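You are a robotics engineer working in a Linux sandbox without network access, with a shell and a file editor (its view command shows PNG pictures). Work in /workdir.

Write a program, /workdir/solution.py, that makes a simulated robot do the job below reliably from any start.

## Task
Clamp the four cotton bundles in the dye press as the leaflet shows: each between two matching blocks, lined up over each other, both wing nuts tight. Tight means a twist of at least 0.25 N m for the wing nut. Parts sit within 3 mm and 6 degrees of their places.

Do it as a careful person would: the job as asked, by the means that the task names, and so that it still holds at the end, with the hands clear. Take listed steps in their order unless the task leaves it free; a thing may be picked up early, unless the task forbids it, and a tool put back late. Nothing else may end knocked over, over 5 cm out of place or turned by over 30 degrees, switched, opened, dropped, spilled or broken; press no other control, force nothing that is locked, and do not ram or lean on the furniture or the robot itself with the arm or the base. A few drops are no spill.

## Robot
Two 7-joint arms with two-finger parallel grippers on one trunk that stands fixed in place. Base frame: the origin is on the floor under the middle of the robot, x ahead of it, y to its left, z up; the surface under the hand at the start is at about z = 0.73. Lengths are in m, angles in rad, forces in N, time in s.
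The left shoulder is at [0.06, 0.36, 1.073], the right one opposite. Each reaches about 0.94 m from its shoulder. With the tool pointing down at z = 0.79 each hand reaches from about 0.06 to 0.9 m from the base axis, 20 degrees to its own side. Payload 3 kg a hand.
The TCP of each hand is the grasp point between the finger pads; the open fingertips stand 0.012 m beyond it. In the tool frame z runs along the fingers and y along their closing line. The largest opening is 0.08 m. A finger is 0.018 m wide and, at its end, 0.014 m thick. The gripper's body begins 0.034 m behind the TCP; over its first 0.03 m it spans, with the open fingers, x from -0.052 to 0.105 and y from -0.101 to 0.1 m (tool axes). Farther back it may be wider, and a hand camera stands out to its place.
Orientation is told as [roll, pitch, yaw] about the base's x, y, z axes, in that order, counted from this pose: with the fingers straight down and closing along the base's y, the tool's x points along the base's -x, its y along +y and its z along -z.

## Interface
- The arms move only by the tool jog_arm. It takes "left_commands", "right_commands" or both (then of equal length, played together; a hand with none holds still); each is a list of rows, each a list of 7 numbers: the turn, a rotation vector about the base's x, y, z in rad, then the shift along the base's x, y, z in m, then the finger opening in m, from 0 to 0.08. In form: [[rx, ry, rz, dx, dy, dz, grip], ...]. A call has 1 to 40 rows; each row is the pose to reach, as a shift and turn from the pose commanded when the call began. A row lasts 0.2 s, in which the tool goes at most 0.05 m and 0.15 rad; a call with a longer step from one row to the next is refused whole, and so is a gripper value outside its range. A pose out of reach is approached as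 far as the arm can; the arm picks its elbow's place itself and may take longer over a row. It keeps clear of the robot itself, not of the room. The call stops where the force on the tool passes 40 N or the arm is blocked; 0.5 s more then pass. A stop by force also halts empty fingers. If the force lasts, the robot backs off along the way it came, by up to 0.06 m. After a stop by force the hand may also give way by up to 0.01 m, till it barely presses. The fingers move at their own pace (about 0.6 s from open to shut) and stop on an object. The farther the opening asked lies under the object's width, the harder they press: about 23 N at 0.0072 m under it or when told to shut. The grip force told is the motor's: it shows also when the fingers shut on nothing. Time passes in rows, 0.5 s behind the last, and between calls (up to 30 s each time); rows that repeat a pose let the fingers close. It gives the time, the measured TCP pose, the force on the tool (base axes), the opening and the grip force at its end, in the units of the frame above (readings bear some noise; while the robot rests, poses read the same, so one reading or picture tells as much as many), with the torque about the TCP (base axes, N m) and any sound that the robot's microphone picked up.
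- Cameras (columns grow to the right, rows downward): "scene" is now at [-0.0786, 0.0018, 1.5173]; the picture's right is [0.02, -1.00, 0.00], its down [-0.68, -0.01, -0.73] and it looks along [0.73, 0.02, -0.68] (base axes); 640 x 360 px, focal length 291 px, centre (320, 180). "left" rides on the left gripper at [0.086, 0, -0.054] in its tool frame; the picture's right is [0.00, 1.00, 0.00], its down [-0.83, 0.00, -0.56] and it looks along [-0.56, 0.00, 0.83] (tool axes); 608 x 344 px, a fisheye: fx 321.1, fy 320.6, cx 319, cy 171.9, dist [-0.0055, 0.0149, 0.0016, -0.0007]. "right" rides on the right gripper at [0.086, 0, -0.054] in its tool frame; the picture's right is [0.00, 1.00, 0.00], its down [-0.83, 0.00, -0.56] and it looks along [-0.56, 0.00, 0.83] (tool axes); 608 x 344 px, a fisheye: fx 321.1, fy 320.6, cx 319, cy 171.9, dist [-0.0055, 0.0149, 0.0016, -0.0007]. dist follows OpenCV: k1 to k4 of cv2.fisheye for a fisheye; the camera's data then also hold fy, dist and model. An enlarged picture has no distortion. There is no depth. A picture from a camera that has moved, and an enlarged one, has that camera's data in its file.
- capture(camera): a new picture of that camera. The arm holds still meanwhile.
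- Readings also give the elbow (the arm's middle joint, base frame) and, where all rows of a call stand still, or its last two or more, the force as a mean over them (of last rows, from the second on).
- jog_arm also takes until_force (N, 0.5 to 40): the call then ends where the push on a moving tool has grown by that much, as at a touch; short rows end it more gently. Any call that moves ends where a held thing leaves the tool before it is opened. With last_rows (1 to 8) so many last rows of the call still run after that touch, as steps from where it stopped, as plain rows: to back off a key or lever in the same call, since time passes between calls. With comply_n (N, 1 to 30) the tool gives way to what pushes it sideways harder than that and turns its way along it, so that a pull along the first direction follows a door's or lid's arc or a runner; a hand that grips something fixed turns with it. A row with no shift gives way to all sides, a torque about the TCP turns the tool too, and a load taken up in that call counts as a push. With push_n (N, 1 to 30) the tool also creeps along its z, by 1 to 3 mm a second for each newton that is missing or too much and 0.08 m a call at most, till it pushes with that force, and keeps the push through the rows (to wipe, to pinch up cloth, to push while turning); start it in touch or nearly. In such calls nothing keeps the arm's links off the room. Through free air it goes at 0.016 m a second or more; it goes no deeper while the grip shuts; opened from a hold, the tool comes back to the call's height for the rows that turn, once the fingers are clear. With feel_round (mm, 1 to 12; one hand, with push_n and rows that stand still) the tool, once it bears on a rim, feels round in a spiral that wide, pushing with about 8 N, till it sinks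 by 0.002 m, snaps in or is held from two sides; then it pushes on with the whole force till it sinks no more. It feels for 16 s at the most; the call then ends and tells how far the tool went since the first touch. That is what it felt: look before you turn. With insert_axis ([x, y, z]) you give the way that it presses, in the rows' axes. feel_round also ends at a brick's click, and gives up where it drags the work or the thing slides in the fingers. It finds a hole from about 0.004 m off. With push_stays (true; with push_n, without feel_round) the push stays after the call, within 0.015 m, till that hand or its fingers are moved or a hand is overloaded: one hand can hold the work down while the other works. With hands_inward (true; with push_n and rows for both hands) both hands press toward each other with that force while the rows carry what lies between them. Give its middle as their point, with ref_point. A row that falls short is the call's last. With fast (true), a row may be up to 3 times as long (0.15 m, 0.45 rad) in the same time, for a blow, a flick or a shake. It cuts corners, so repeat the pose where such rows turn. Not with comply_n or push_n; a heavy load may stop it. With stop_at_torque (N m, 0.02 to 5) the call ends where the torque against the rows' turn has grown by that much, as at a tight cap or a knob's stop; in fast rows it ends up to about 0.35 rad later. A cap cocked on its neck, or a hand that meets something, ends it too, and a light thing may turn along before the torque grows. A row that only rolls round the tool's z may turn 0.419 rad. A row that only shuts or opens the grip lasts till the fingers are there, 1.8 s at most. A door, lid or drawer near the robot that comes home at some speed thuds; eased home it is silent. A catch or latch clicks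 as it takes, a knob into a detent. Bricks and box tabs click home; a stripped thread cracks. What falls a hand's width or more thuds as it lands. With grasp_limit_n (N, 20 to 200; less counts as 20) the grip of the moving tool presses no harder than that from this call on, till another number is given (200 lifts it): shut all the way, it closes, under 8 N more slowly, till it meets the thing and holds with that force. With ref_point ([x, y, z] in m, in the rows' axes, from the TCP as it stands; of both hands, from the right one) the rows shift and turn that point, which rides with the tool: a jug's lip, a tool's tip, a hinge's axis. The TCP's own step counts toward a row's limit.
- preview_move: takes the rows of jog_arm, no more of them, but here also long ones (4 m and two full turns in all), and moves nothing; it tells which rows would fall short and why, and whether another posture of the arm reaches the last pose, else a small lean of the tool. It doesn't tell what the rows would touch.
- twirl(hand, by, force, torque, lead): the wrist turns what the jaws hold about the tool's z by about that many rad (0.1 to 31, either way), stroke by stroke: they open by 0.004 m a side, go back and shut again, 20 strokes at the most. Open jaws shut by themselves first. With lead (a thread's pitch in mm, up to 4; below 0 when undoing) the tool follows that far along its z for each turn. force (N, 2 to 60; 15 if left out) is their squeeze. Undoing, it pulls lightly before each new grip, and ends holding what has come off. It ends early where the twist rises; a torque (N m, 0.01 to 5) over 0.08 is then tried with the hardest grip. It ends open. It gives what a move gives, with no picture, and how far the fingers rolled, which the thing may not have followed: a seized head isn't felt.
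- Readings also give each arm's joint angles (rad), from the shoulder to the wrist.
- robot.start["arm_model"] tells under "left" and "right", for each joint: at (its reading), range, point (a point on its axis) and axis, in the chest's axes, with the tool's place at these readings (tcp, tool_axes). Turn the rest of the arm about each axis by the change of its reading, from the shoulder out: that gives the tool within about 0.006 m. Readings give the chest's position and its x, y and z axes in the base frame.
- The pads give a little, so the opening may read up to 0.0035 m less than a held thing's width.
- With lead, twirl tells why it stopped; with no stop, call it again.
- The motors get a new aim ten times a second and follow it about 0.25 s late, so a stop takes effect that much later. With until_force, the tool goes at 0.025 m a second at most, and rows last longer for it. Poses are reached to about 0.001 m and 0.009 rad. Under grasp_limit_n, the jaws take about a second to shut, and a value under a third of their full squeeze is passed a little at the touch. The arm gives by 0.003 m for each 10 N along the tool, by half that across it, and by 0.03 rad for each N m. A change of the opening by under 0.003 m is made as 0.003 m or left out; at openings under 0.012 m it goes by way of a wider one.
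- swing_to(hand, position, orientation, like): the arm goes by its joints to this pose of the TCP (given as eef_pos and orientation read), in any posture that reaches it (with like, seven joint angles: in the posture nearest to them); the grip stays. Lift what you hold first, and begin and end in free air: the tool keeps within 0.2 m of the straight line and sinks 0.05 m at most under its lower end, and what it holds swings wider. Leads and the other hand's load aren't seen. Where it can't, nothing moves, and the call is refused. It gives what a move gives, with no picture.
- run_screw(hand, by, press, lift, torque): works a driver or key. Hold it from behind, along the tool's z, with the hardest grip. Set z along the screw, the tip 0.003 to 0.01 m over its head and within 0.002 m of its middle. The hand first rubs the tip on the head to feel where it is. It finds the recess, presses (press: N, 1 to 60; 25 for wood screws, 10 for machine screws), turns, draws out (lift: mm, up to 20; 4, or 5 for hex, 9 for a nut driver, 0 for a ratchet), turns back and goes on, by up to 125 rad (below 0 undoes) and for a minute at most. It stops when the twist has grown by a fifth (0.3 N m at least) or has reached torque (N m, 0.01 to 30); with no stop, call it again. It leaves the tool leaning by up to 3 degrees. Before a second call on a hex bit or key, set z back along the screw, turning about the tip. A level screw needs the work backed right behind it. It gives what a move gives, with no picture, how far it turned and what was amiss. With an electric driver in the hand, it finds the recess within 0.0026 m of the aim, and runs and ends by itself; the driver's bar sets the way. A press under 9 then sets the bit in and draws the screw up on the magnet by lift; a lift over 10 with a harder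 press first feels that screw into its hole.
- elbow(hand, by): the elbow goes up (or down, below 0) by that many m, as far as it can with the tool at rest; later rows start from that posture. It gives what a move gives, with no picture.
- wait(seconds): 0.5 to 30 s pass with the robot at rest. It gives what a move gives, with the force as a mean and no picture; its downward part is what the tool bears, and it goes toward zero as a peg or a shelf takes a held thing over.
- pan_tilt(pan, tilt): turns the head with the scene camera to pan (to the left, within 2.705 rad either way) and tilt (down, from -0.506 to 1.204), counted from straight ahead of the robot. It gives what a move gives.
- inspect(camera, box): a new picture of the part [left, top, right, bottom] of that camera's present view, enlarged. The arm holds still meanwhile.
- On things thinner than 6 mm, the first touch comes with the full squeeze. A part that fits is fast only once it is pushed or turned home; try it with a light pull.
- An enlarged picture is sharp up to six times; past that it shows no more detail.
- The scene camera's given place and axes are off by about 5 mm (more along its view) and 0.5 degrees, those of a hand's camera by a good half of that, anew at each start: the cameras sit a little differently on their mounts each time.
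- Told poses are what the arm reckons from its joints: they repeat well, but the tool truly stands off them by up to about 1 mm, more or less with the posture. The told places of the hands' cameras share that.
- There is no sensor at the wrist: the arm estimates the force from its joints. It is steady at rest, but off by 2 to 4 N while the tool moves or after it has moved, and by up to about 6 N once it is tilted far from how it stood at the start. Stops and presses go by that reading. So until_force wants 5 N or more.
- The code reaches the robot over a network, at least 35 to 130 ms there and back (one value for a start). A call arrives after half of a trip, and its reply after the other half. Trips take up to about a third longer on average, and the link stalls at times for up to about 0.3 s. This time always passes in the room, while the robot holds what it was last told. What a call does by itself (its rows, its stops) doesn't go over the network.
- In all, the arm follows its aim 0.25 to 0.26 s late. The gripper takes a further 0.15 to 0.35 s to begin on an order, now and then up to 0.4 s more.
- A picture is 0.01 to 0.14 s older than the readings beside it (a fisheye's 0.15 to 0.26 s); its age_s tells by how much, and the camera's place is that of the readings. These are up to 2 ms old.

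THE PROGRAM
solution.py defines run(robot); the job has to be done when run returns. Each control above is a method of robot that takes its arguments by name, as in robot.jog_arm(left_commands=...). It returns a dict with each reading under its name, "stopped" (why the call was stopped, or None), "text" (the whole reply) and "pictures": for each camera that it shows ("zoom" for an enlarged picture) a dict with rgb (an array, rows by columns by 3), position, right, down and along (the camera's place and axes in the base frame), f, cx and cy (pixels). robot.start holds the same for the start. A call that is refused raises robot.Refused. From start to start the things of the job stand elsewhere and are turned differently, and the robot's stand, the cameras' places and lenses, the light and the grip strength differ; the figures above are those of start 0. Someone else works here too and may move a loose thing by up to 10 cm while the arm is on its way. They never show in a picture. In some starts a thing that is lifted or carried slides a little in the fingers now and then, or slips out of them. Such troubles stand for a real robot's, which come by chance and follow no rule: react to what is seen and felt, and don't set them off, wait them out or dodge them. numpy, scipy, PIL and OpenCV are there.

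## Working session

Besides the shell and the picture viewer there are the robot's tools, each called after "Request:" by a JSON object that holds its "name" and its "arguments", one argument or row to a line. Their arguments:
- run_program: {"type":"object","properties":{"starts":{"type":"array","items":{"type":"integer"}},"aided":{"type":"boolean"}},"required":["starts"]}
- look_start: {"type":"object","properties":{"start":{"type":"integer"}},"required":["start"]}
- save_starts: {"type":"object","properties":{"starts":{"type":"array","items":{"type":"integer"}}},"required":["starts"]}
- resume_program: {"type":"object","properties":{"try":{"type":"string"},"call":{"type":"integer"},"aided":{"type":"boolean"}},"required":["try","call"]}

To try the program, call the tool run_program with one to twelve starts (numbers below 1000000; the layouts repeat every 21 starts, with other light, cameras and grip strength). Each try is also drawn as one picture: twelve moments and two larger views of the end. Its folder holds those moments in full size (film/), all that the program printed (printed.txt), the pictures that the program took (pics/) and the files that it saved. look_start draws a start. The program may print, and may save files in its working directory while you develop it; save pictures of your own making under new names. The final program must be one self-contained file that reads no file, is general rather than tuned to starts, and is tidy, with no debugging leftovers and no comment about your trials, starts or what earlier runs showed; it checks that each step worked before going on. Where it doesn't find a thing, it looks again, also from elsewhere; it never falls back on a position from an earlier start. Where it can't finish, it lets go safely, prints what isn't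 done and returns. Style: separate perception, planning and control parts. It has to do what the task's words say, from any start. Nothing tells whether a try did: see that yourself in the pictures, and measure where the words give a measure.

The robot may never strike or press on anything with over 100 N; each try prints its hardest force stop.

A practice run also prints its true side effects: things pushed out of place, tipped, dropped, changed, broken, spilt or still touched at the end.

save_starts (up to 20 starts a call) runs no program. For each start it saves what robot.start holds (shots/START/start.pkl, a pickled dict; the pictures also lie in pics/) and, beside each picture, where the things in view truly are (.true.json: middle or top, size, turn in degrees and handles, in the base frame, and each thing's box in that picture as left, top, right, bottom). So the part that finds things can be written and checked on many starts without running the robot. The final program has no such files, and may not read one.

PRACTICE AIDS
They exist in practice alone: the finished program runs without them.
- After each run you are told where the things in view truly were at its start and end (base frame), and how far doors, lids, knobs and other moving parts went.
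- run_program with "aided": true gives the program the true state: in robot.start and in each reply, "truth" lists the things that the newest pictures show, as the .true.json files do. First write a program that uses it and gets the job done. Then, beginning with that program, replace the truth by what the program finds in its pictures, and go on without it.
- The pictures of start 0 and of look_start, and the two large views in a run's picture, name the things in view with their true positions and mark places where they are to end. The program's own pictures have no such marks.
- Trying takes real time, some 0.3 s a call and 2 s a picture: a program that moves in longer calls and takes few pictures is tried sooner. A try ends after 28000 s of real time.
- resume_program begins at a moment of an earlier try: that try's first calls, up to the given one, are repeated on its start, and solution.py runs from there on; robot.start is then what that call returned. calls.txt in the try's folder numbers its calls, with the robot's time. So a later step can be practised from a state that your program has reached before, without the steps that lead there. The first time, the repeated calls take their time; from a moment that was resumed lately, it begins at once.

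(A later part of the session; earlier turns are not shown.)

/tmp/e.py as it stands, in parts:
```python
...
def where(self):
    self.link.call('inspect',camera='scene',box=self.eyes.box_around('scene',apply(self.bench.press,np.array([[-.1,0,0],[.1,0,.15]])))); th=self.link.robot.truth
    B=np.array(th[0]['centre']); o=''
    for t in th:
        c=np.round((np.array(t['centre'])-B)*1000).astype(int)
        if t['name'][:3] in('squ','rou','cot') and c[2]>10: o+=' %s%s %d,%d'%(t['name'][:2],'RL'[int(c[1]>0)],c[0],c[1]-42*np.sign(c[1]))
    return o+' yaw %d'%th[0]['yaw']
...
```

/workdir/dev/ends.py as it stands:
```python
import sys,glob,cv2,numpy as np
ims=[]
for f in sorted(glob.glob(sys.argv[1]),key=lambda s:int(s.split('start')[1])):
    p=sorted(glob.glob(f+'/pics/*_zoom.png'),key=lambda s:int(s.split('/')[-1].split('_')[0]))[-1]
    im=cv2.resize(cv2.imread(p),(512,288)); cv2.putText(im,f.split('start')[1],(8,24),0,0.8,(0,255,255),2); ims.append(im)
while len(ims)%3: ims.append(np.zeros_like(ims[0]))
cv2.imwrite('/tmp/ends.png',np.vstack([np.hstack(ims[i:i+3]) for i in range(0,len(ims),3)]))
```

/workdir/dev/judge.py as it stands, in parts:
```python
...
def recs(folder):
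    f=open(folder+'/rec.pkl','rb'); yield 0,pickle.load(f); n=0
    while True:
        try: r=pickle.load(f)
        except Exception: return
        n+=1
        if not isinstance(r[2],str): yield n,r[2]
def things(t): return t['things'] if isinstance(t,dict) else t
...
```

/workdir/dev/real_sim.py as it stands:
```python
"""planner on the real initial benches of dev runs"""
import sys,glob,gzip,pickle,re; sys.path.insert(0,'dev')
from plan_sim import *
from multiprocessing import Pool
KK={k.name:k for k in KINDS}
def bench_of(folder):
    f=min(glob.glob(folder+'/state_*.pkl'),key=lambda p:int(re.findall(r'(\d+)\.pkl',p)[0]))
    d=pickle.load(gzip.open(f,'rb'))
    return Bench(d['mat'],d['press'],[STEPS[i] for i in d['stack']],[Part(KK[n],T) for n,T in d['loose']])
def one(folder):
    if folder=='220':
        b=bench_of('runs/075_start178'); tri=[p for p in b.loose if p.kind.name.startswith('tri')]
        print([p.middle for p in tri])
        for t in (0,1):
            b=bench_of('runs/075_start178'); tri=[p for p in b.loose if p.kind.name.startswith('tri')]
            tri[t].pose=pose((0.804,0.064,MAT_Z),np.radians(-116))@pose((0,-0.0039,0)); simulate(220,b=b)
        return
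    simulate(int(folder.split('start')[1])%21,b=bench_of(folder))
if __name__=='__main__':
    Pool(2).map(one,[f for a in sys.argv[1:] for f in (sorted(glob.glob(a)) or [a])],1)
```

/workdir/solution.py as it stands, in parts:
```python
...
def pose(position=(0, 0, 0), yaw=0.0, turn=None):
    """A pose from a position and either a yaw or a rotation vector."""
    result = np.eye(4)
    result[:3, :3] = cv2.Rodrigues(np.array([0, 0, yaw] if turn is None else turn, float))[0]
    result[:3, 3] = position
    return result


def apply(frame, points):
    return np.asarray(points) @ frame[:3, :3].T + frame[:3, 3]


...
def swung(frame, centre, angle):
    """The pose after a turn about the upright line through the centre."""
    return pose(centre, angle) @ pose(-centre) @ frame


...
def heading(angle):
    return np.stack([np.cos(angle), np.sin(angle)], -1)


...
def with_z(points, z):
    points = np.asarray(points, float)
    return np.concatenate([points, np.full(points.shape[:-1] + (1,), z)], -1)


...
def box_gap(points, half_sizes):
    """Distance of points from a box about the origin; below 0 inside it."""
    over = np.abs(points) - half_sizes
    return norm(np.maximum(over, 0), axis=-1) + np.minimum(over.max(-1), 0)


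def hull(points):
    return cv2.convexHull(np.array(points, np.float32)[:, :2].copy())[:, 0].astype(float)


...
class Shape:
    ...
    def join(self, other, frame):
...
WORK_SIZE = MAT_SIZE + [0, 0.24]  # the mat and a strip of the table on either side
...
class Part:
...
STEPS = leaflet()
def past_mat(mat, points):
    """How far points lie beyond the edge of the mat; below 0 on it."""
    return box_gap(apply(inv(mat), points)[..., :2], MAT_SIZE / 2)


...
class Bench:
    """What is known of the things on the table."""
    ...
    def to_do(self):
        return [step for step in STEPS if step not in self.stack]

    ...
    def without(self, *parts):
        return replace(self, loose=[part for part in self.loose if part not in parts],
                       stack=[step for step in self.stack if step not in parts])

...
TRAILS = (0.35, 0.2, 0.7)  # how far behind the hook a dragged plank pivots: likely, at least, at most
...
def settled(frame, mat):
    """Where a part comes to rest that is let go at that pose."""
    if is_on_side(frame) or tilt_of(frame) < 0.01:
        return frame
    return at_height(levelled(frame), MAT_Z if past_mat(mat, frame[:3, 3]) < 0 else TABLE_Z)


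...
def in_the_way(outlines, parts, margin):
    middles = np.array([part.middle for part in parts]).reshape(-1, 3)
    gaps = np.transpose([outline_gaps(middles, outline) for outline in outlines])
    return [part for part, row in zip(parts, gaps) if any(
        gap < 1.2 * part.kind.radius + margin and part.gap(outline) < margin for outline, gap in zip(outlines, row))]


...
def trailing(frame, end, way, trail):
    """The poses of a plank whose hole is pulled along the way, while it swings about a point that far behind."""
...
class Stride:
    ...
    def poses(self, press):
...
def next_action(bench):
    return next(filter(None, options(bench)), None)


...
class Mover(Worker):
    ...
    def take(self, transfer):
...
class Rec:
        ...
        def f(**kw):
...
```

Request:
{"name": "run_program", "arguments": {
  "starts": [161,162,163,164,165,166,167,168,170,174,177,199],
  "aided": true
}}

```text
start 161: the program ran to its end; ended at 1244 s after 749 calls; force stops 0; side effects: none; picture: runs/081_start161/film.png
truly, at the start (base frame, m): press base middle [0.813, 0.016, 0.817], turned -90.0 degrees; middle board middle [0.873, 0.316, 0.745], turned -90.0 degrees; clamp bar middle [0.873, -0.284, 0.746], turned -90.0 degrees; triangle block middle [0.687, 0.265, 0.746], turned -90.0 degrees; triangle block middle [0.776, 0.185, 0.746], turned -120.0 degrees; cotton bundle middle [0.678, -0.224, 0.748], turned -96.0 degrees; hexagon block middle [0.773, 0.421, 0.746], turned -65.0 degrees; hexagon block middle [0.683, 0.343, 0.746], turned -95.0 degrees; cotton bundle middle [0.678, -0.324, 0.748], turned -92.0 degrees; round block middle [0.773, 0.265, 0.746], turned -40.0 degrees; round block middle [0.683, 0.187, 0.746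], turned -70.0 degrees; cotton bundle middle [0.773, -0.224, 0.748], turned -88.0 degrees; square block middle [0.683, 0.421, 0.746], turned -15.0 degrees; square block middle [0.773, 0.343, 0.746], turned -45.0 degrees; cotton bundle middle [0.773, -0.324, 0.748], turned -84.0 degrees; thick washer middle [0.729, 0.125, 0.743], turned 158.0 degrees
truly, at the end (base frame, m): press base middle [0.734, 0.004, 0.817], turned -92.0 degrees; middle board middle [0.734, 0.003, 0.813], turned -92.0 degrees; clamp bar middle [0.735, 0.003, 0.869], turned -92.0 degrees; triangle block middle [0.74, 0.045, 0.767], turned -92.0 degrees; triangle block middle [0.734, 0.042, 0.8], turned 148.0 degrees; cotton bundle middle [0.733, -0.039, 0.784], turned -92.0 degrees; hexagon block middle [0.733, -0.038, 0.8], turned -92.0 degrees; hexagon block middle [0.734, -0.038, 0.767], turned -91.0 degrees; cotton bundle middle [0.736, 0.046, 0.838], turned -92.0 degrees; round block middle [0.735, 0.045, 0.822], turned -42.0 degrees; round block middle [0.736, 0.045, 0.855], turned -87.0 degrees; cotton bundle middle [0.736, 0.046, 0.784], turned -92.0 degrees; square block middle [0.733, -0.038, 0.855], turned -1.0 degrees; square block middle [0.733, -0.038, 0.822], turned -92.0 degrees; cotton bundle middle [0.733, -0.039, 0.838], turned -92.0 degrees; thick washer middle [0.738, 0.111, 0.879], turned 156.0 degrees
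UNDONE [] 18
cpu 76

start 162: the program ran to its end; ended at 1183 s after 709 calls; force stops 0; side effects: none; picture: runs/081_start162/film.png
truly, at the start (base frame, m): press base middle [0.626, -0.039, 0.817], turned -91.0 degrees; middle board middle [0.692, 0.26, 0.745], turned -91.0 degrees; clamp bar middle [0.681, -0.34, 0.746], turned -91.0 degrees; triangle block middle [0.505, 0.212, 0.746], turned -91.0 degrees; triangle block middle [0.593, 0.131, 0.746], turned -121.0 degrees; cotton bundle middle [0.487, -0.276, 0.748], turned -97.0 degrees; hexagon block middle [0.593, 0.367, 0.746], turned -66.0 degrees; hexagon block middle [0.502, 0.29, 0.746], turned -96.0 degrees; cotton bundle middle [0.486, -0.376, 0.748], turned -93.0 degrees; round block middle [0.591, 0.211, 0.746], turned -41.0 degrees; round block middle [0.499, 0.134, 0.746], turned -71.0 degrees; cotton bundle middle [0.582, -0.278, 0.748], turned -89.0 degrees; square block middle [0.503, 0.368, 0.746], turned -16.0 degrees; square block middle [0.592, 0.289, 0.746], turned -46.0 degrees; cotton bundle middle [0.581, -0.378, 0.748], turned -85.0 degrees; thick washer middle [0.449, 0.076, 0.743], turned -108.0 degrees
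truly, at the end (base frame, m): press base middle [0.626, -0.039, 0.817], turned -91.0 degrees; middle board middle [0.626, -0.039, 0.813], turned -91.0 degrees; clamp bar middle [0.626, -0.038, 0.868], turned -91.0 degrees; triangle block middle [0.63, 0.003, 0.767], turned -92.0 degrees; triangle block middle [0.625, 0.007, 0.8], turned 29.0 degrees; cotton bundle middle [0.625, -0.081, 0.784], turned -91.0 degrees; hexagon block middle [0.625, -0.081, 0.8], turned -91.0 degrees; hexagon block middle [0.624, -0.081, 0.767], turned -92.0 degrees; cotton bundle middle [0.626, -0.082, 0.838], turned -91.0 degrees; round block middle [0.626, 0.003, 0.855], turned -42.0 degrees; round block middle [0.627, 0.002, 0.822], turned -72.0 degrees; cotton bundle middle [0.627, 0.003, 0.784], turned -91.0 degrees; square block middle [0.625, -0.081, 0.822], turned -1.0 degrees; square block middle [0.625, -0.081, 0.855], turned -91.0 degrees; cotton bundle middle [0.627, 0.004, 0.838], turned -91.0 degrees; thick washer middle [0.629, 0.069, 0.879], turned -109.0 degrees
Looking again: stopped in row 4 (right hand): the held thing left the tool; the commanded pose is now the measured one
Looking again: stopped in row 24 (right hand): the held thing left the tool; the commanded pose is now the measured one
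UNDONE [] 18
cpu 159

start 163: the program ran to its end; ended at 1202 s after 741 calls; force stops 0; side effects: none; picture: runs/081_start163/film.png
truly, at the start (base frame, m): press base middle [0.777, -0.024, 0.817], turned -91.0 degrees; middle board middle [0.844, 0.275, 0.745], turned -91.0 degrees; clamp bar middle [0.829, -0.325, 0.746], turned -91.0 degrees; triangle block middle [0.657, 0.229, 0.746], turned -91.0 degrees; triangle block middle [0.744, 0.146, 0.746], turned -121.0 degrees; cotton bundle middle [0.636, -0.26, 0.748], turned -97.0 degrees; hexagon block middle [0.747, 0.382, 0.746], turned -66.0 degrees; hexagon block middle [0.655, 0.307, 0.746], turned -96.0 degrees; cotton bundle middle [0.633, -0.36, 0.748], turned -93.0 degrees; round block middle [0.743, 0.226, 0.746], turned -41.0 degrees; round block middle [0.651, 0.151, 0.746], turned -71.0 degrees; cotton bundle middle [0.731, -0.262, 0.748], turned -89.0 degrees; square block middle [0.657, 0.385, 0.746], turned -16.0 degrees; square block middle [0.745, 0.304, 0.746], turned -46.0 degrees; cotton bundle middle [0.728, -0.362, 0.748], turned -85.0 degrees; thick washer middle [0.698, -0.077, 0.743], turned -88.0 degrees
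truly, at the end (base frame, m): press base middle [0.733, 0.0, 0.817], turned -89.0 degrees; middle board middle [0.734, 0.0, 0.813], turned -89.0 degrees; clamp bar middle [0.734, 0.001, 0.868], turned -90.0 degrees; triangle block middle [0.737, 0.042, 0.767], turned -90.0 degrees; triangle block middle [0.737, 0.042, 0.8], turned -90.0 degrees; cotton bundle middle [0.734, -0.042, 0.784], turned -89.0 degrees; hexagon block middle [0.734, -0.042, 0.8], turned -89.0 degrees; hexagon block middle [0.734, -0.041, 0.767], turned -89.0 degrees; cotton bundle middle [0.734, -0.042, 0.838], turned -89.0 degrees; round block middle [0.733, 0.042, 0.855], turned -41.0 degrees; round block middle [0.734, 0.042, 0.822], turned -71.0 degrees; cotton bundle middle [0.732, 0.043, 0.784], turned -89.0 degrees; square block middle [0.735, -0.042, 0.822], turned 1.0 degrees; square block middle [0.734, -0.042, 0.854], turned -89.0 degrees; cotton bundle middle [0.733, 0.042, 0.838], turned -89.0 degrees; thick washer middle [0.732, 0.108, 0.88], turned -88.0 degrees
UNDONE [] 18
cpu 58

start 164: the program ran to its end; ended at 1150 s after 692 calls; force stops 0; side effects: none; picture: runs/081_start164/film.png
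truly, at the start (base frame, m): press base middle [0.774, 0.016, 0.817], turned -90.0 degrees; middle board middle [0.835, 0.316, 0.745], turned -90.0 degrees; clamp bar middle [0.833, -0.284, 0.746], turned -90.0 degrees; triangle block middle [0.649, 0.265, 0.746], turned -90.0 degrees; triangle block middle [0.738, 0.185, 0.746], turned -120.0 degrees; cotton bundle middle [0.638, -0.224, 0.748], turned -96.0 degrees; hexagon block middle [0.735, 0.421, 0.746], turned -65.0 degrees; hexagon block middle [0.645, 0.343, 0.746], turned -95.0 degrees; cotton bundle middle [0.638, -0.324, 0.748], turned -92.0 degrees; round block middle [0.735, 0.265, 0.746], turned -40.0 degrees; round block middle [0.645, 0.187, 0.746], turned -70.0 degrees; cotton bundle middle [0.733, -0.224, 0.748], turned -88.0 degrees; square block middle [0.645, 0.421, 0.746], turned -15.0 degrees; square block middle [0.735, 0.343, 0.746], turned -45.0 degrees; cotton bundle middle [0.733, -0.324, 0.748], turned -84.0 degrees; thick washer middle [0.695, -0.124, 0.743], turned 141.0 degrees
truly, at the end (base frame, m): press base middle [0.734, 0.0, 0.817], turned -89.0 degrees; middle board middle [0.735, -0.001, 0.813], turned -89.0 degrees; clamp bar middle [0.735, 0.0, 0.868], turned -89.0 degrees; triangle block middle [0.738, 0.041, 0.767], turned -90.0 degrees; triangle block middle [0.733, 0.044, 0.8], turned 31.0 degrees; cotton bundle middle [0.735, -0.043, 0.784], turned -89.0 degrees; hexagon block middle [0.735, -0.043, 0.8], turned -89.0 degrees; hexagon block middle [0.735, -0.043, 0.767], turned -89.0 degrees; cotton bundle middle [0.734, 0.042, 0.838], turned -89.0 degrees; round block middle [0.734, 0.041, 0.855], turned -40.0 degrees; round block middle [0.734, 0.041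, 0.822], turned -69.0 degrees; cotton bundle middle [0.734, 0.041, 0.784], turned -89.0 degrees; square block middle [0.736, -0.043, 0.821], turned 1.0 degrees; square block middle [0.735, -0.043, 0.854], turned -89.0 degrees; cotton bundle middle [0.736, -0.042, 0.838], turned -179.0 degrees; thick washer middle [0.733, 0.108, 0.88], turned 144.0 degrees
Looking again: the cotton bundle isn't where it was expected
UNDONE [] 18
cpu 55

start 165: the program ran to its end; ended at 1109 s after 705 calls; force stops 0; side effects: none; picture: runs/081_start165/film.png
truly, at the start (base frame, m): press base middle [0.77, -0.041, 0.817], turned -90.0 degrees; middle board middle [0.832, 0.259, 0.745], turned -90.0 degrees; clamp bar middle [0.828, -0.341, 0.746], turned -90.0 degrees; triangle block middle [0.646, 0.209, 0.746], turned -90.0 degrees; triangle block middle [0.735, 0.128, 0.746], turned -120.0 degrees; cotton bundle middle [0.634, -0.28, 0.748], turned -96.0 degrees; hexagon block middle [0.733, 0.364, 0.746], turned -65.0 degrees; hexagon block middle [0.642, 0.287, 0.746], turned -95.0 degrees; cotton bundle middle [0.633, -0.38, 0.748], turned -92.0 degrees; round block middle [0.732, 0.208, 0.746], turned -40.0 degrees; round block middle [0.641, 0.131, 0.746], turned -70.0 degrees; cotton bundle middle [0.729, -0.281, 0.748], turned -88.0 degrees; square block middle [0.643, 0.365, 0.746], turned -15.0 degrees; square block middle [0.732, 0.286, 0.746], turned -45.0 degrees; cotton bundle middle [0.728, -0.381, 0.748], turned -84.0 degrees; thick washer middle [0.583, -0.111, 0.743], turned -90.0 degrees
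truly, at the end (base frame, m): press base middle [0.723, -0.014, 0.817], turned -90.0 degrees; middle board middle [0.724, -0.015, 0.813], turned -90.0 degrees; clamp bar middle [0.724, -0.014, 0.868], turned -90.0 degrees; triangle block middle [0.727, 0.028, 0.767], turned -90.0 degrees; triangle block middle [0.722, 0.031, 0.8], turned 31.0 degrees; cotton bundle middle [0.723, -0.056, 0.784], turned -90.0 degrees; hexagon block middle [0.723, -0.055, 0.8], turned -90.0 degrees; hexagon block middle [0.723, -0.056, 0.767], turned -89.0 degrees; cotton bundle middle [0.723, -0.057, 0.838], turned -90.0 degrees; round block middle [0.724, 0.029, 0.855], turned -40.0 degrees; round block middle [0.723, 0.027, 0.822], turned -70.0 degrees; cotton bundle middle [0.723, 0.028, 0.784], turned -90.0 degrees; square block middle [0.723, -0.057, 0.822], turned 0.0 degrees; square block middle [0.724, -0.056, 0.854], turned -89.0 degrees; cotton bundle middle [0.723, 0.029, 0.838], turned -90.0 degrees; thick washer middle [0.724, -0.122, 0.879], turned -87.0 degrees
UNDONE [] 18
cpu 55

start 166: the program ran to its end; ended at 1113 s after 694 calls; force stops 0; side effects: none; picture: runs/081_start166/film.png
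truly, at the start (base frame, m): press base middle [0.762, 0.054, 0.817], turned -90.0 degrees; middle board middle [0.822, 0.354, 0.745], turned -90.0 degrees; clamp bar middle [0.822, -0.246, 0.746], turned -90.0 degrees; triangle block middle [0.636, 0.303, 0.746], turned -90.0 degrees; triangle block middle [0.725, 0.223, 0.746], turned -120.0 degrees; cotton bundle middle [0.627, -0.186, 0.748], turned -96.0 degrees; hexagon block middle [0.722, 0.459, 0.746], turned -65.0 degrees; hexagon block middle [0.632, 0.381, 0.746], turned -95.0 degrees; cotton bundle middle [0.627, -0.286, 0.748], turned -92.0 degrees; round block middle [0.722, 0.303, 0.746], turned -40.0 degrees; round block middle [0.632, 0.225, 0.746], turned -70.0 degrees; cotton bundle middle [0.722, -0.186, 0.748], turned -88.0 degrees; square block middle [0.632, 0.459, 0.746], turned -15.0 degrees; square block middle [0.722, 0.381, 0.746], turned -45.0 degrees; cotton bundle middle [0.722, -0.286, 0.748], turned -84.0 degrees; thick washer middle [0.642, 0.124, 0.743], turned 154.0 degrees
truly, at the end (base frame, m): press base middle [0.729, -0.001, 0.817], turned -87.0 degrees; middle board middle [0.729, -0.001, 0.813], turned -87.0 degrees; clamp bar middle [0.729, -0.002, 0.868], turned -88.0 degrees; triangle block middle [0.73, 0.04, 0.767], turned -87.0 degrees; triangle block middle [0.729, 0.041, 0.8], turned -87.0 degrees; cotton bundle middle [0.726, 0.041, 0.784], turned -87.0 degrees; hexagon block middle [0.731, -0.043, 0.8], turned -87.0 degrees; hexagon block middle [0.731, -0.042, 0.767], turned -87.0 degrees; cotton bundle middle [0.727, 0.041, 0.838], turned -87.0 degrees; round block middle [0.727, 0.041, 0.855], turned -37.0 degrees; round block middle [0.727, 0.041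, 0.822], turned -67.0 degrees; cotton bundle middle [0.731, -0.043, 0.838], turned -87.0 degrees; square block middle [0.731, -0.042, 0.855], turned 3.0 degrees; square block middle [0.731, -0.043, 0.822], turned -87.0 degrees; cotton bundle middle [0.731, -0.043, 0.784], turned -87.0 degrees; thick washer middle [0.724, 0.106, 0.879], turned 157.0 degrees
UNDONE [] 18
cpu 53

start 167: the program ran to its end; ended at 1267 s after 789 calls; force stops 0; side effects: none; picture: runs/081_start167/film.png
truly, at the start (base frame, m): press base middle [0.817, -0.076, 0.817], turned -90.0 degrees; middle board middle [0.877, 0.224, 0.745], turned -90.0 degrees; clamp bar middle [0.876, -0.376, 0.746], turned -90.0 degrees; triangle block middle [0.691, 0.173, 0.746], turned -90.0 degrees; triangle block middle [0.78, 0.093, 0.746], turned -120.0 degrees; cotton bundle middle [0.682, -0.316, 0.748], turned -96.0 degrees; hexagon block middle [0.777, 0.329, 0.746], turned -65.0 degrees; hexagon block middle [0.687, 0.251, 0.746], turned -95.0 degrees; cotton bundle middle [0.681, -0.416, 0.748], turned -92.0 degrees; round block middle [0.777, 0.173, 0.746], turned -40.0 degrees; round block middle [0.687, 0.095, 0.746], turned -70.0 degrees; cotton bundle middle [0.777, -0.316, 0.748], turned -88.0 degrees; square block middle [0.687, 0.329, 0.746], turned -15.0 degrees; square block middle [0.777, 0.251, 0.746], turned -45.0 degrees; cotton bundle middle [0.776, -0.416, 0.748], turned -84.0 degrees; thick washer middle [0.61, 0.036, 0.743], turned 74.0 degrees
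truly, at the end (base frame, m): press base middle [0.704, -0.031, 0.817], turned -88.0 degrees; middle board middle [0.704, -0.031, 0.813], turned -88.0 degrees; clamp bar middle [0.704, -0.03, 0.868], turned -88.0 degrees; triangle block middle [0.701, 0.014, 0.767], turned 32.0 degrees; triangle block middle [0.701, 0.007, 0.8], turned 152.0 degrees; cotton bundle middle [0.706, -0.073, 0.784], turned -88.0 degrees; hexagon block middle [0.706, -0.073, 0.8], turned -88.0 degrees; hexagon block middle [0.706, -0.073, 0.767], turned -88.0 degrees; cotton bundle middle [0.704, 0.012, 0.838], turned -88.0 degrees; round block middle [0.703, 0.011, 0.822], turned -38.0 degrees; round block middle [0.703, 0.012, 0.855], turned -68.0 degrees; cotton bundle middle [0.703, 0.011, 0.784], turned -88.0 degrees; square block middle [0.706, -0.073, 0.854], turned 2.0 degrees; square block middle [0.706, -0.072, 0.822], turned -88.0 degrees; cotton bundle middle [0.706, -0.075, 0.838], turned -89.0 degrees; thick washer middle [0.701, 0.077, 0.88], turned 67.0 degrees
Looking again: what the cotton bundle is to lie on has been moved
UNDONE [] 18
cpu 74

start 168: the program ran to its end; ended at 1186 s after 717 calls; force stops 0; side effects: none; picture: runs/081_start168/film.png
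truly, at the start (base frame, m): press base middle [0.794, 0.054, 0.817], turned 177.0 degrees; middle board middle [0.841, 0.314, 0.745], turned -91.0 degrees; clamp bar middle [0.829, -0.286, 0.746], turned -91.0 degrees; triangle block middle [0.654, 0.267, 0.746], turned -91.0 degrees; triangle block middle [0.742, 0.185, 0.746], turned -121.0 degrees; cotton bundle middle [0.635, -0.222, 0.748], turned -97.0 degrees; hexagon block middle [0.744, 0.421, 0.746], turned -66.0 degrees; hexagon block middle [0.652, 0.345, 0.746], turned -96.0 degrees; cotton bundle middle [0.633, -0.322, 0.748], turned -93.0 degrees; round block middle [0.74, 0.265, 0.746], turned -41.0 degrees; round block middle [0.649, 0.189, 0.746], turned -71.0 degrees; cotton bundle middle [0.73, -0.224, 0.748], turned -89.0 degrees; square block middle [0.654, 0.423, 0.746], turned -16.0 degrees; square block middle [0.742, 0.343, 0.746], turned -46.0 degrees; cotton bundle middle [0.728, -0.324, 0.748], turned -85.0 degrees; thick washer middle [0.702, -0.024, 0.743], turned 9.0 degrees
truly, at the end (base frame, m): press base middle [0.729, -0.017, 0.817], turned -87.0 degrees; middle board middle [0.73, -0.017, 0.813], turned -87.0 degrees; clamp bar middle [0.729, -0.017, 0.868], turned -87.0 degrees; triangle block middle [0.731, 0.025, 0.767], turned -87.0 degrees; triangle block middle [0.725, 0.029, 0.8], turned 34.0 degrees; cotton bundle middle [0.731, -0.059, 0.784], turned -87.0 degrees; hexagon block middle [0.732, -0.059, 0.8], turned -86.0 degrees; hexagon block middle [0.732, -0.059, 0.767], turned -87.0 degrees; cotton bundle middle [0.732, -0.059, 0.838], turned -87.0 degrees; round block middle [0.727, 0.025, 0.855], turned -38.0 degrees; round block middle [0.728, 0.025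, 0.822], turned -68.0 degrees; cotton bundle middle [0.727, 0.026, 0.784], turned -87.0 degrees; square block middle [0.731, -0.058, 0.854], turned 3.0 degrees; square block middle [0.732, -0.059, 0.822], turned -87.0 degrees; cotton bundle middle [0.727, 0.026, 0.838], turned -87.0 degrees; thick washer middle [0.723, 0.091, 0.879], turned 12.0 degrees
Looking again: the fingers met something beside the wing nut
UNDONE [] 18
cpu 76

start 170: the program ran to its end; ended at 1364 s after 825 calls; force stops 0; side effects: none; picture: runs/081_start170/film.png
truly, at the start (base frame, m): press base middle [0.864, 0.024, 0.817], turned -90.0 degrees; middle board middle [0.923, 0.324, 0.745], turned -90.0 degrees; clamp bar middle [0.924, -0.276, 0.746], turned -90.0 degrees; triangle block middle [0.737, 0.273, 0.746], turned -90.0 degrees; triangle block middle [0.827, 0.193, 0.746], turned -120.0 degrees; cotton bundle middle [0.729, -0.216, 0.748], turned -96.0 degrees; hexagon block middle [0.823, 0.429, 0.746], turned -65.0 degrees; hexagon block middle [0.733, 0.351, 0.746], turned -95.0 degrees; cotton bundle middle [0.729, -0.316, 0.748], turned -92.0 degrees; round block middle [0.823, 0.273, 0.746], turned -40.0 degrees; round block middle [0.733, 0.195, 0.746], turned -70.0 degrees; cotton bundle middle [0.824, -0.216, 0.748], turned -88.0 degrees; square block middle [0.733, 0.429, 0.746], turned -15.0 degrees; square block middle [0.823, 0.351, 0.746], turned -45.0 degrees; cotton bundle middle [0.824, -0.316, 0.748], turned -84.0 degrees; thick washer middle [0.677, 0.165, 0.743], turned 100.0 degrees
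truly, at the end (base frame, m): press base middle [0.735, 0.001, 0.817], turned -91.0 degrees; middle board middle [0.736, 0.001, 0.813], turned -91.0 degrees; clamp bar middle [0.735, 0.001, 0.868], turned -92.0 degrees; triangle block middle [0.74, 0.043, 0.767], turned -91.0 degrees; triangle block middle [0.74, 0.043, 0.8], turned -91.0 degrees; cotton bundle middle [0.736, 0.043, 0.784], turned -91.0 degrees; hexagon block middle [0.734, -0.04, 0.8], turned -91.0 degrees; hexagon block middle [0.734, -0.041, 0.767], turned -91.0 degrees; cotton bundle middle [0.734, -0.04, 0.784], turned -91.0 degrees; round block middle [0.736, 0.043, 0.855], turned -41.0 degrees; round block middle [0.736, 0.043, 0.822], turned -41.0 degrees; cotton bundle middle [0.734, -0.041, 0.838], turned -91.0 degrees; square block middle [0.735, -0.04, 0.821], turned -1.0 degrees; square block middle [0.734, -0.041, 0.854], turned -1.0 degrees; cotton bundle middle [0.735, 0.043, 0.838], turned -91.0 degrees; thick washer middle [0.737, 0.109, 0.88], turned 99.0 degrees
Looking again: the wing nut isn't where it was expected
UNDONE [] 18
cpu 85

start 174: the program ran to its end; ended at 1441 s after 844 calls; force stops 0; side effects: none; picture: runs/081_start174/film.png
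truly, at the start (base frame, m): press base middle [0.872, -0.006, 0.817], turned -90.0 degrees; middle board middle [0.934, 0.294, 0.745], turned -90.0 degrees; clamp bar middle [0.93, -0.306, 0.746], turned -90.0 degrees; triangle block middle [0.747, 0.244, 0.746], turned -90.0 degrees; triangle block middle [0.836, 0.164, 0.746], turned -120.0 degrees; cotton bundle middle [0.735, -0.245, 0.748], turned -96.0 degrees; hexagon block middle [0.834, 0.4, 0.746], turned -65.0 degrees; hexagon block middle [0.744, 0.322, 0.746], turned -95.0 degrees; cotton bundle middle [0.734, -0.345, 0.748], turned -92.0 degrees; round block middle [0.833, 0.244, 0.746], turned -40.0 degrees; round block middle [0.743, 0.166, 0.746], turned -70.0 degrees; cotton bundle middle [0.83, -0.245, 0.748], turned -88.0 degrees; square block middle [0.744, 0.4, 0.746], turned -15.0 degrees; square block middle [0.834, 0.322, 0.746], turned -45.0 degrees; cotton bundle middle [0.829, -0.345, 0.748], turned -84.0 degrees; thick washer middle [0.781, -0.061, 0.743], turned -144.0 degrees
truly, at the end (base frame, m): press base middle [0.717, -0.03, 0.817], turned -94.0 degrees; middle board middle [0.717, -0.029, 0.813], turned -94.0 degrees; clamp bar middle [0.718, -0.03, 0.868], turned -94.0 degrees; triangle block middle [0.724, 0.011, 0.767], turned -93.0 degrees; triangle block middle [0.719, 0.016, 0.8], turned 27.0 degrees; cotton bundle middle [0.72, 0.012, 0.784], turned -94.0 degrees; hexagon block middle [0.715, -0.071, 0.8], turned -93.0 degrees; hexagon block middle [0.715, -0.071, 0.767], turned -93.0 degrees; cotton bundle middle [0.715, -0.072, 0.784], turned -93.0 degrees; round block middle [0.719, 0.013, 0.855], turned -44.0 degrees; round block middle [0.719, 0.013,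 0.822], turned -89.0 degrees; cotton bundle middle [0.715, -0.073, 0.838], turned -94.0 degrees; square block middle [0.713, -0.071, 0.822], turned -4.0 degrees; square block middle [0.715, -0.071, 0.854], turned -94.0 degrees; cotton bundle middle [0.72, 0.012, 0.838], turned -94.0 degrees; thick washer middle [0.711, -0.137, 0.879], turned -149.0 degrees
UNDONE [] 18
cpu 93

start 177: the program ran to its end; ended at 1192 s after 725 calls; force stops 0; side effects: none; picture: runs/081_start177/film.png
truly, at the start (base frame, m): press base middle [0.79, 0.024, 0.817], turned 174.0 degrees; middle board middle [0.827, 0.294, 0.745], turned -89.0 degrees; clamp bar middle [0.838, -0.306, 0.746], turned -89.0 degrees; triangle block middle [0.642, 0.24, 0.746], turned -89.0 degrees; triangle block middle [0.733, 0.161, 0.746], turned -119.0 degrees; cotton bundle middle [0.642, -0.249, 0.748], turned -95.0 degrees; hexagon block middle [0.726, 0.397, 0.746], turned -64.0 degrees; hexagon block middle [0.637, 0.318, 0.746], turned -94.0 degrees; cotton bundle middle [0.644, -0.349, 0.748], turned -91.0 degrees; round block middle [0.728, 0.241, 0.746], turned -39.0 degrees; round block middle [0.64, 0.162, 0.746], turned -69.0 degrees; cotton bundle middle [0.737, -0.248, 0.748], turned -87.0 degrees; square block middle [0.636, 0.396, 0.746], turned -14.0 degrees; square block middle [0.727, 0.319, 0.746], turned -44.0 degrees; cotton bundle middle [0.739, -0.348, 0.748], turned -83.0 degrees; thick washer middle [0.69, -0.085, 0.743], turned -38.0 degrees
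truly, at the end (base frame, m): press base middle [0.719, -0.033, 0.817], turned -85.0 degrees; middle board middle [0.719, -0.034, 0.813], turned -85.0 degrees; clamp bar middle [0.719, -0.034, 0.868], turned -86.0 degrees; triangle block middle [0.721, 0.009, 0.767], turned -86.0 degrees; triangle block middle [0.714, 0.012, 0.8], turned 35.0 degrees; cotton bundle middle [0.723, -0.076, 0.784], turned -85.0 degrees; hexagon block middle [0.723, -0.075, 0.767], turned -85.0 degrees; hexagon block middle [0.724, -0.075, 0.8], turned -85.0 degrees; cotton bundle middle [0.724, -0.076, 0.838], turned -85.0 degrees; round block middle [0.717, 0.009, 0.855], turned -35.0 degrees; round block middle [0.716, 0.009, 0.822], turned -64.0 degrees; cotton bundle middle [0.717, 0.009, 0.784], turned -85.0 degrees; square block middle [0.724, -0.075, 0.854], turned 5.0 degrees; square block middle [0.723, -0.075, 0.822], turned -85.0 degrees; cotton bundle middle [0.717, 0.01, 0.838], turned -85.0 degrees; thick washer middle [0.711, 0.074, 0.88], turned -33.0 degrees
Looking again: the hexagon block isn't where it was expected
UNDONE [] 18
cpu 65

start 199: the program ran to its end; ended at 1375 s after 826 calls; force stops 0; side effects: none; picture: runs/081_start199/film.png
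truly, at the start (base frame, m): press base middle [0.791, -0.106, 0.817], turned 84.0 degrees; middle board middle [0.844, 0.217, 0.745], turned -90.0 degrees; clamp bar middle [0.922, -0.439, 0.746], turned 87.0 degrees; triangle block middle [0.658, 0.166, 0.746], turned -90.0 degrees; triangle block middle [0.748, 0.086, 0.746], turned -120.0 degrees; cotton bundle middle [0.65, -0.323, 0.748], turned -96.0 degrees; hexagon block middle [0.744, 0.322, 0.746], turned -65.0 degrees; hexagon block middle [0.654, 0.244, 0.746], turned -95.0 degrees; cotton bundle middle [0.651, -0.423, 0.748], turned -92.0 degrees; round block middle [0.744, 0.166, 0.746], turned -40.0 degrees; round block middle [0.655, 0.088, 0.746], turned -70.0 degrees; cotton bundle middle [0.745, -0.323, 0.748], turned -88.0 degrees; square block middle [0.654, 0.322, 0.746], turned -15.0 degrees; square block middle [0.744, 0.244, 0.746], turned -45.0 degrees; cotton bundle middle [0.746, -0.423, 0.748], turned -84.0 degrees; thick washer middle [0.589, 0.038, 0.743], turned 81.0 degrees
truly, at the end (base frame, m): press base middle [0.733, 0.001, 0.817], turned 91.0 degrees; middle board middle [0.733, 0.001, 0.813], turned 90.0 degrees; clamp bar middle [0.732, 0.0, 0.868], turned 91.0 degrees; triangle block middle [0.735, -0.045, 0.8], turned -149.0 degrees; triangle block middle [0.735, -0.044, 0.767], turned -151.0 degrees; cotton bundle middle [0.732, 0.043, 0.784], turned -89.0 degrees; hexagon block middle [0.733, 0.043, 0.8], turned -30.0 degrees; hexagon block middle [0.733, 0.043, 0.767], turned -89.0 degrees; cotton bundle middle [0.733, 0.044, 0.838], turned -90.0 degrees; round block middle [0.733, -0.04, 0.855], turned -40.0 degrees; round block middle [0.734, -0.04, 0.822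], turned -39.0 degrees; cotton bundle middle [0.734, -0.041, 0.784], turned -90.0 degrees; square block middle [0.734, 0.043, 0.822], turned 1.0 degrees; square block middle [0.732, 0.043, 0.855], turned 0.0 degrees; cotton bundle middle [0.734, -0.041, 0.838], turned -90.0 degrees; thick washer middle [0.732, 0.11, 0.879], turned 76.0 degrees
Looking again: the triangle block isn't where it was expected
Looking again: what the middle board is to lie on has been moved
UNDONE [] 18
cpu 67
```

```bash
cd /workdir; python3 dev/judge.py 'runs/081*' | cut -c1-240; for d in runs/081*; do echo $d $(grep withstood $d/log.txt | awk '{print $3}'); done; grep -B6 -A14 "TROUBLE" runs/081_start168/log.txt | cut -c1-170; python3 dev/ends.py 'runs/081*'; df -h /workdir | tail -1
```

```text
runs/081_start161 | 15 | worst 1.7 mm | ('clamp bar', (0, 0.868)) | turn 1
runs/081_start162 | 15 | worst 1.3 mm | ('hexagon block', (0.042, 0.767)) | turn 1
runs/081_start163 | 16 | worst 136.0 mm | ('thick washer', (0.108, 0.879)) | turn 1 | 493 clamp bar (0, 0.868) [-2. -1.  0.]
runs/081_start164 | 16 | worst 140.1 mm | ('thick washer', (0.108, 0.879)) | turn 1 | 431 clamp bar (0, 0.868) [2. 1. 0.]
runs/081_start165 | 15 | worst 1.5 mm | ('round block', (-0.042, 0.8545)) | turn 1
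runs/081_start166 | 15 | worst 1.7 mm | ('triangle block', (-0.042, 0.8)) | turn 1 | 282 triangle block (-0.042, 0.8) [-1. -2.  0.]
runs/081_start167 | 15 | worst 2.1 mm | ('cotton bundle', (0.042, 0.838)) | turn 1
runs/081_start168 | 16 | worst 162.0 mm | ('thick washer', (0.108, 0.879)) | turn 1
runs/081_start170 | 15 | worst 1.3 mm | ('square block', (0.042, 0.8215)) | turn 1
runs/081_start174 | 15 | worst 1.7 mm | ('thick washer', (0.108, 0.879)) | turn 1 | 739 thick washer (0.108, 0.879) [-0.  3.  0.]
runs/081_start177 | 16 | worst 308.3 mm | ('thick washer', (0.108, 0.879)) | turn 1
runs/081_start199 | 15 | worst 1.8 mm | ('square block', (0.042, 0.8215)) | turn 2 | 318 triangle block (-0.042, 0.8) [  1. -18.   0.]
runs/081_start161 1.03 0.43
runs/081_start162 0.47 0.60
runs/081_start163 0.66 0.56
runs/081_start164 0.60 0.43
runs/081_start165 0.62 0.52
runs/081_start166 0.57 0.62
runs/081_start167 0.54 0.47
runs/081_start168 0.65 0.51
runs/081_start170 0.58 0.59
runs/081_start174 0.72 0.53
runs/081_start177 0.84 0.46
runs/081_start199 0.65 0.48
66 seen 1.00/62 [-0.1 0.0 0.0] [0.1 0.2 -0.0]
70 held 0.98/62 [0.0 0.0 -0.0] [0.0 -0.1 -0.0]
76 seen 1.00/88 [-0.2 0.2 -0.0] [0.0 0.0 0.0]
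76 ACTION MOVE wing nut right g0 (0.634 -0.017 0.739 y89 t0)->(0.612 -0.404 0.739 y90 t0)
79 seen 0.90/155 [0.4 -0.2 0.0] [0.0 -0.0 0.0]
81 stop stopped in row 5 (right hand): the force on the tool changed by as much as was asked; the commanded pose now lies on the row's line, as far along as the tool go
81 TROUBLE the fingers met something beside the wing nut 
87 whole press 0.97/480 [-0.0 0.1 -0.0] [0.0 -0.0 -0.0]
88 press 0.98/480 [-0.0 -0.1 -0.0] [0.0 0.0 -0.0]
92 scene wing nut 0.88/154 [634.2 -16.9 739.0] [-0.0 -0.0 89.2]
92 scene wing nut 0.88/154 [665.2 -16.2 739.0] [0.0 0.0 84.1]
92 ACTION MOVE wing nut right g2 (0.634 -0.017 0.739 y89 t0)->(0.592 -0.090 0.739 y29 t0)
95 seen 1.00/158 [0.1 0.5 -0.0] [-0.0 0.0 -0.4]
98 width -1.0
100 seen 0.99/145 [0.2 0.3 0.0] [-0.0 0.0 -0.6]
100 seen 0.99/145 [-0.0 -0.0 0.0] [-0.1 0.2 0.0]
104 held 1.00/145 [-0.0 -0.1 0.0] [-0.6 0.3 0.6]
110 seen 0.91/158 [-0.1 -0.3 -0.0] [0.0 0.0 -0.1]
110 ACTION MOVE wing nut right g0 (0.665 -0.016 0.739 y84 t0)->(0.612 -0.404 0.739 y90 t0)
113 seen 0.92/155 [0.2 0.4 0.0] [0.0 0.0 -0.1]
116 width -1.8
/dev/vda        252G   15G   68G  18% /
```

View /tmp/ends.png

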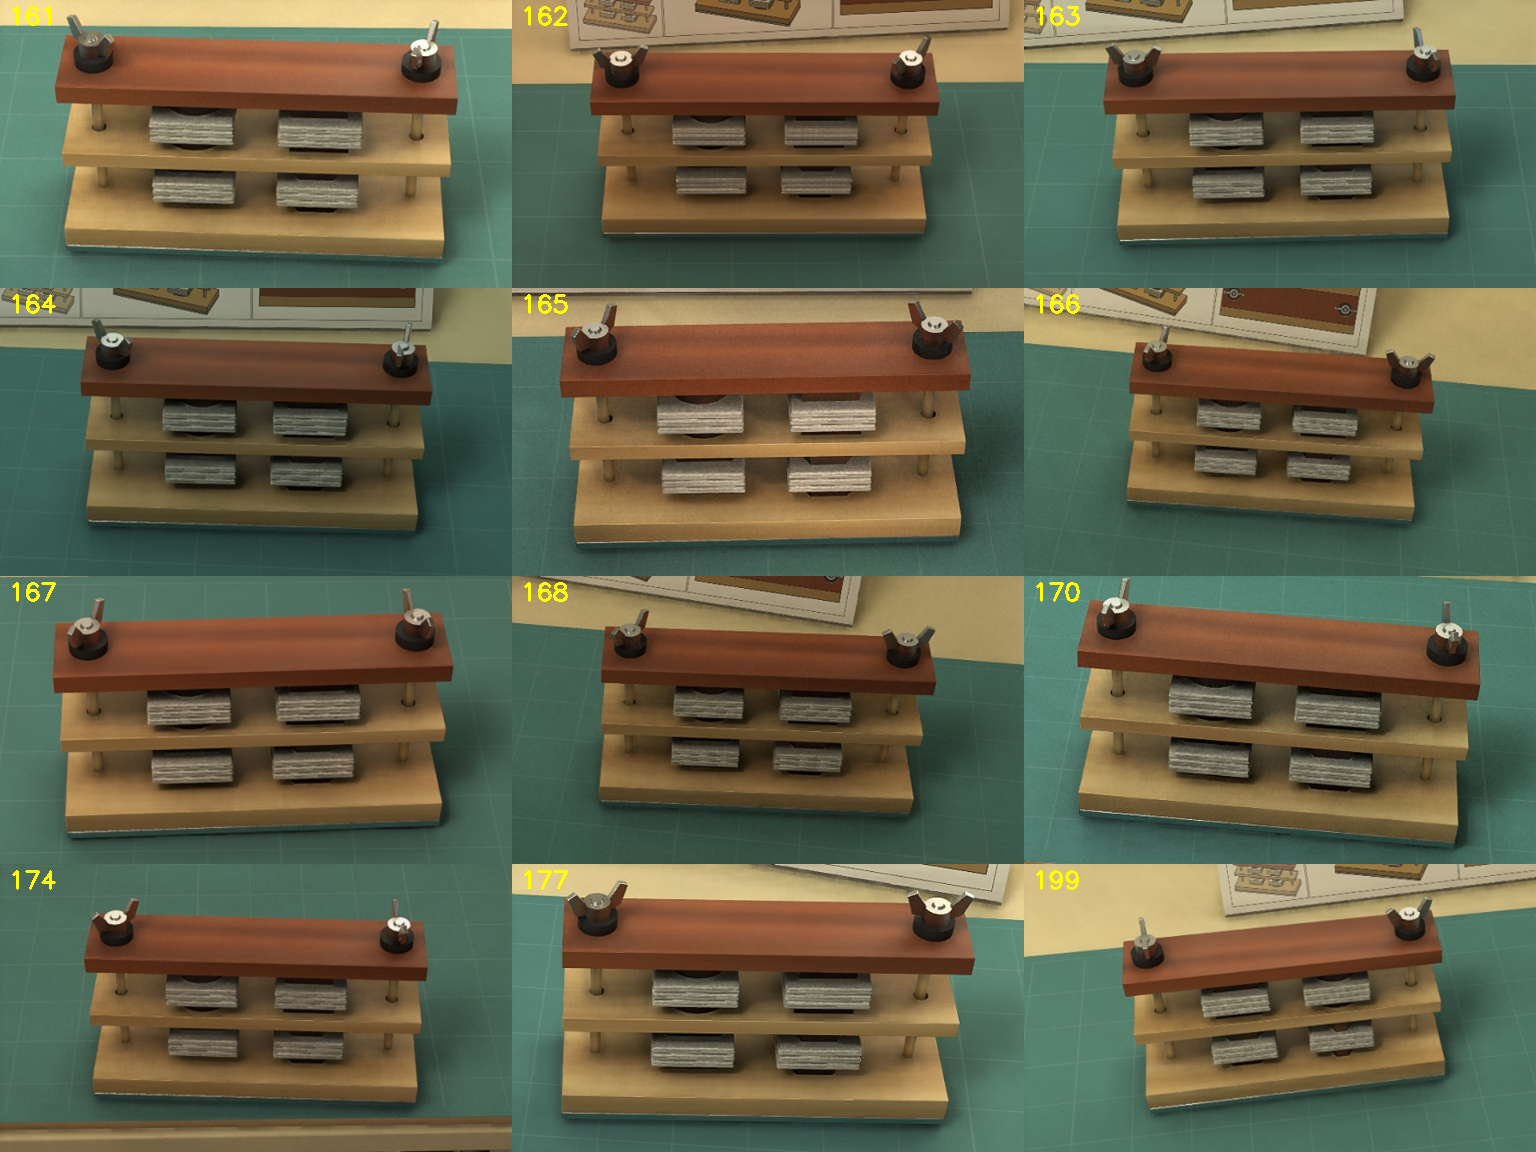

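```bash
cd /workdir && cat > dev/moves.py <<'EOF'
"""things that jumped while no hand was near"""
import sys,glob,numpy as np
sys.argv,args=sys.argv[:1],sys.argv[1:]
exec(open('dev/judge.py').read())
for folder in sorted(sum((glob.glob(a) for a in args),[])):
    known=[]; out=[]; visited=[]
    try: R=list(recs(folder))
    except Exception: continue
    for n,r in R:
        for h in ('left','right'):
            if h+'_eef_pos' in r and r[h+'_eef_pos'][2]<0.80: visited.append((n,np.array(r[h+'_eef_pos'])))
        if not r.get('truth'): continue
        T=[t for t in things(r['truth']) if 'centre' in t]
        for t in T:
            c=np.array(t['centre']); same=[k for k in known if k['name']==t['name']]
            if any(np.linalg.norm(c-k['centre'])<0.012 for k in same): continue
            known.append(t)
            if n==0 or c[2]>0.76 or any(np.linalg.norm((v-c)[:2])<(0.15 if 'bar' in t['name'] or 'board' in t['name'] else 0.035) for m,v in visited if n-m<14): continue
            gone=[k for k in same if not any(u['name']==k['name'] and np.linalg.norm(np.array(u['centre'])-k['centre'])<0.012 for u in T) and np.linalg.norm(c-k['centre'])<0.13]
            if gone:
                k=gone[-1]; out.append('%d(%ds) %s %s by %s turn %d'%(n,r.get('time_s',0),t['name'],k['centre'][:2],np.round((c-k['centre'])[:2]*1000),((t.get('yaw') or 0)-(k.get('yaw') or 0)+180)%360-180))
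    print(folder[5:],*out[:3],sep=' | ')
EOF
python3 dev/moves.py 'runs/07[0235]*' 'runs/069*' 'runs/081*' | cut -c1-250 | grep '|'; ls -d runs/07[235]* runs/081* | wc -l
```

```text
073_start129 | 324(481s) hexagon block [0.737, 0.37] by [-39. -45.] turn 4
073_start132 | 119(222s) triangle block [0.836, 0.164] by [-6. 13.] turn -1
073_start139 | 36(63s) thick washer [0.71, 0.039] by [-35. -48.] turn -6 | 37(65s) thick washer [0.675, -0.009] by [-12. -15.] turn 1
075_start149 | 53(100s) cotton bundle [0.73, -0.316] by [-33.  37.] turn 0
075_start153 | 44(80s) cotton bundle [0.735, -0.245] by [-26.  30.] turn 0 | 44(80s) thick washer [0.781, -0.061] by [ -8. -74.] turn -10 | 45(81s) cotton bundle [0.709, -0.215] by [-17.  20.] turn 0
075_start155 | 79(116s) hexagon block [0.584, 0.289] by [-48. -48.] turn 1
075_start156 | 337(561s) cotton bundle [0.641, -0.25] by [113. -47.] turn 13 | 338(562s) cotton bundle [0.754, -0.297] by [ 4. 12.] turn -1
075_start178 | 172(294s) cotton bundle [0.745, -0.322] by [-53. -32.] turn -6
081_start161 | 53(88s) triangle block [0.776, 0.185] by [22.  1.] turn 1
081_start164 | 298(474s) cotton bundle [0.638, -0.224] by [112. -50.] turn 12 | 299(475s) cotton bundle [0.75, -0.274] by [ 6. 15.] turn 0
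081_start174 | 118(231s) triangle block [0.836, 0.164] by [-2. 14.] turn -1
081_start177 | 150(276s) hexagon block [0.637, 0.318] by [-15. -52.] turn -2 | 151(277s) hexagon block [0.622, 0.266] by [ -4. -16.] turn 1
081_start199 | 105(191s) triangle block [0.634, -0.021] by [ 19. -23.] turn -7
38
```

```bash
cd /workdir && cat > dev/mover_sim.py <<'EOF'
"""someone slides the part that the arm is heading for by 3..10 cm: does the planner get stuck?"""
import sys; sys.path.insert(0,'dev')
from real_sim import *
def copy(b): return replace(b,stack=list(b.stack),loose=[Part(p.kind,p.pose.copy()) for p in b.loose])
def act(b,a):
    if isinstance(a,Walk):
        for s in a.strides: b.press=s.poses(b.press)[-1]
        return 'WALK%d%s'%(len(b.stack),'!'*len(a.blockers))
    if isinstance(a,Drag):
        way=(a.path[-1]-a.path[0])[:3,3]*[1,1,0]; end=np.sign(apply(inv(a.part.pose),a.path[0][:3,3])[0])
        a.part.pose=[*trailing(a.part.pose,end,way,TRAILS[0])][-1]; return 'DRAG'
    if isinstance(a,Sweep): a.part.pose=pose((a.path[-1]-a.path[0])[:3,3])@a.part.pose; return 'SWEEP'
    if a.step: b.loose.remove(a.part); b.stack.append(a.step); return a.take.hand[0].upper()
    a.part.pose=settled(a.put.pose,b.mat); return '(%s)'%a.part.kind.name[:3]
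def dump(b): return dict(mat=b.mat,press=b.press,stack=[STEPS.index(s) for s in b.stack],loose=[(p.kind.name,p.pose) for p in b.loose])
def undump(d): return Bench(d['mat'],d['press'],[STEPS[i] for i in d['stack']],[Part(KK[n],T.copy()) for n,T in d['loose']])
def finish(b,limit=45):
    out=[]
    while b.to_do and len(out)<limit:
        a=next_action(b)
        if a is None: return False,out+['STUCK '+b.to_do[0].kind.name]
        out.append(act(b,a))
    return not b.to_do,out
def job(arg):
    folder,N,seed=arg; lay=int(folder.split('start')[1])%21; rng=np.random.default_rng(lay+100*seed)
    b=bench_of(folder); states=[]
    while b.to_do:
        a=next_action(b)
        if not isinstance(a,Walk): states.append((copy(b),b.loose.index(a.part)))
        act(b,a)
    for k in range(N):
        while True:
            b,i=states[rng.integers(len(states))]; b=copy(b); p=b.loose[i]
            if p.pose[2,3]>0.76: continue
            q=Part(p.kind,pose(with_z(rng.uniform(0.03,0.1)*heading(rng.uniform(0,6.283)),0))@swung(p.pose,p.middle,rng.normal()*0.12))
            path=hull(np.r_[p.footprint,q.footprint]); on=past_mat(b.mat,p.middle)<0
            if not in_the_way([path],[b.base,*b.without(p).loose],0.002) and (past_mat(b.mat,q.middle)<-0.02 if on else past_mat(b.mat,with_z(q.footprint,0)).min()>0 and box_gap(apply(inv(b.mat),q.middle)[:2],WORK_SIZE/2)<0): break
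        p.pose=q.pose; d=dump(b); t=time.time(); where=p.middle
        ok,out=finish(b)
        print('OK ' if ok else 'BAD',lay,k,p.kind.name,where[:2],'stack',len(d['stack']),'%ds'%(time.time()-t),' '.join(out),flush=True)
        if not ok or any(o.startswith('WALK') and o!='WALK0' for o in out): pickle.dump((d,i),open(f'/tmp/mv/{"walk" if ok else "bad"}_{lay}_{seed}_{k}.pkl','wb'))
if __name__=='__main__':
    folders={int(f.split('start')[1])%21:f for f in sorted(glob.glob('runs/072_start127')+glob.glob('runs/072_start131')+glob.glob('runs/075*')+glob.glob('runs/081*'))}
    Pool(2).map(job,[(f,int(sys.argv[1]),int(sys.argv[2])) for f in folders.values()],1)
EOF
mkdir -p /tmp/mv; cp solution.py /tmp/sol_081.py; cp -r src /tmp/src_081; (time python3 dev/mover_sim.py 12 0) > /tmp/mv.log 2>&1; grep -c OK /tmp/mv.log; grep BAD /tmp/mv.log | cut -c1-200
```

```text
Still running in the background as job /tmp/bash_jobs.1000/5f43ce39a6d9 (pid 9750).
```

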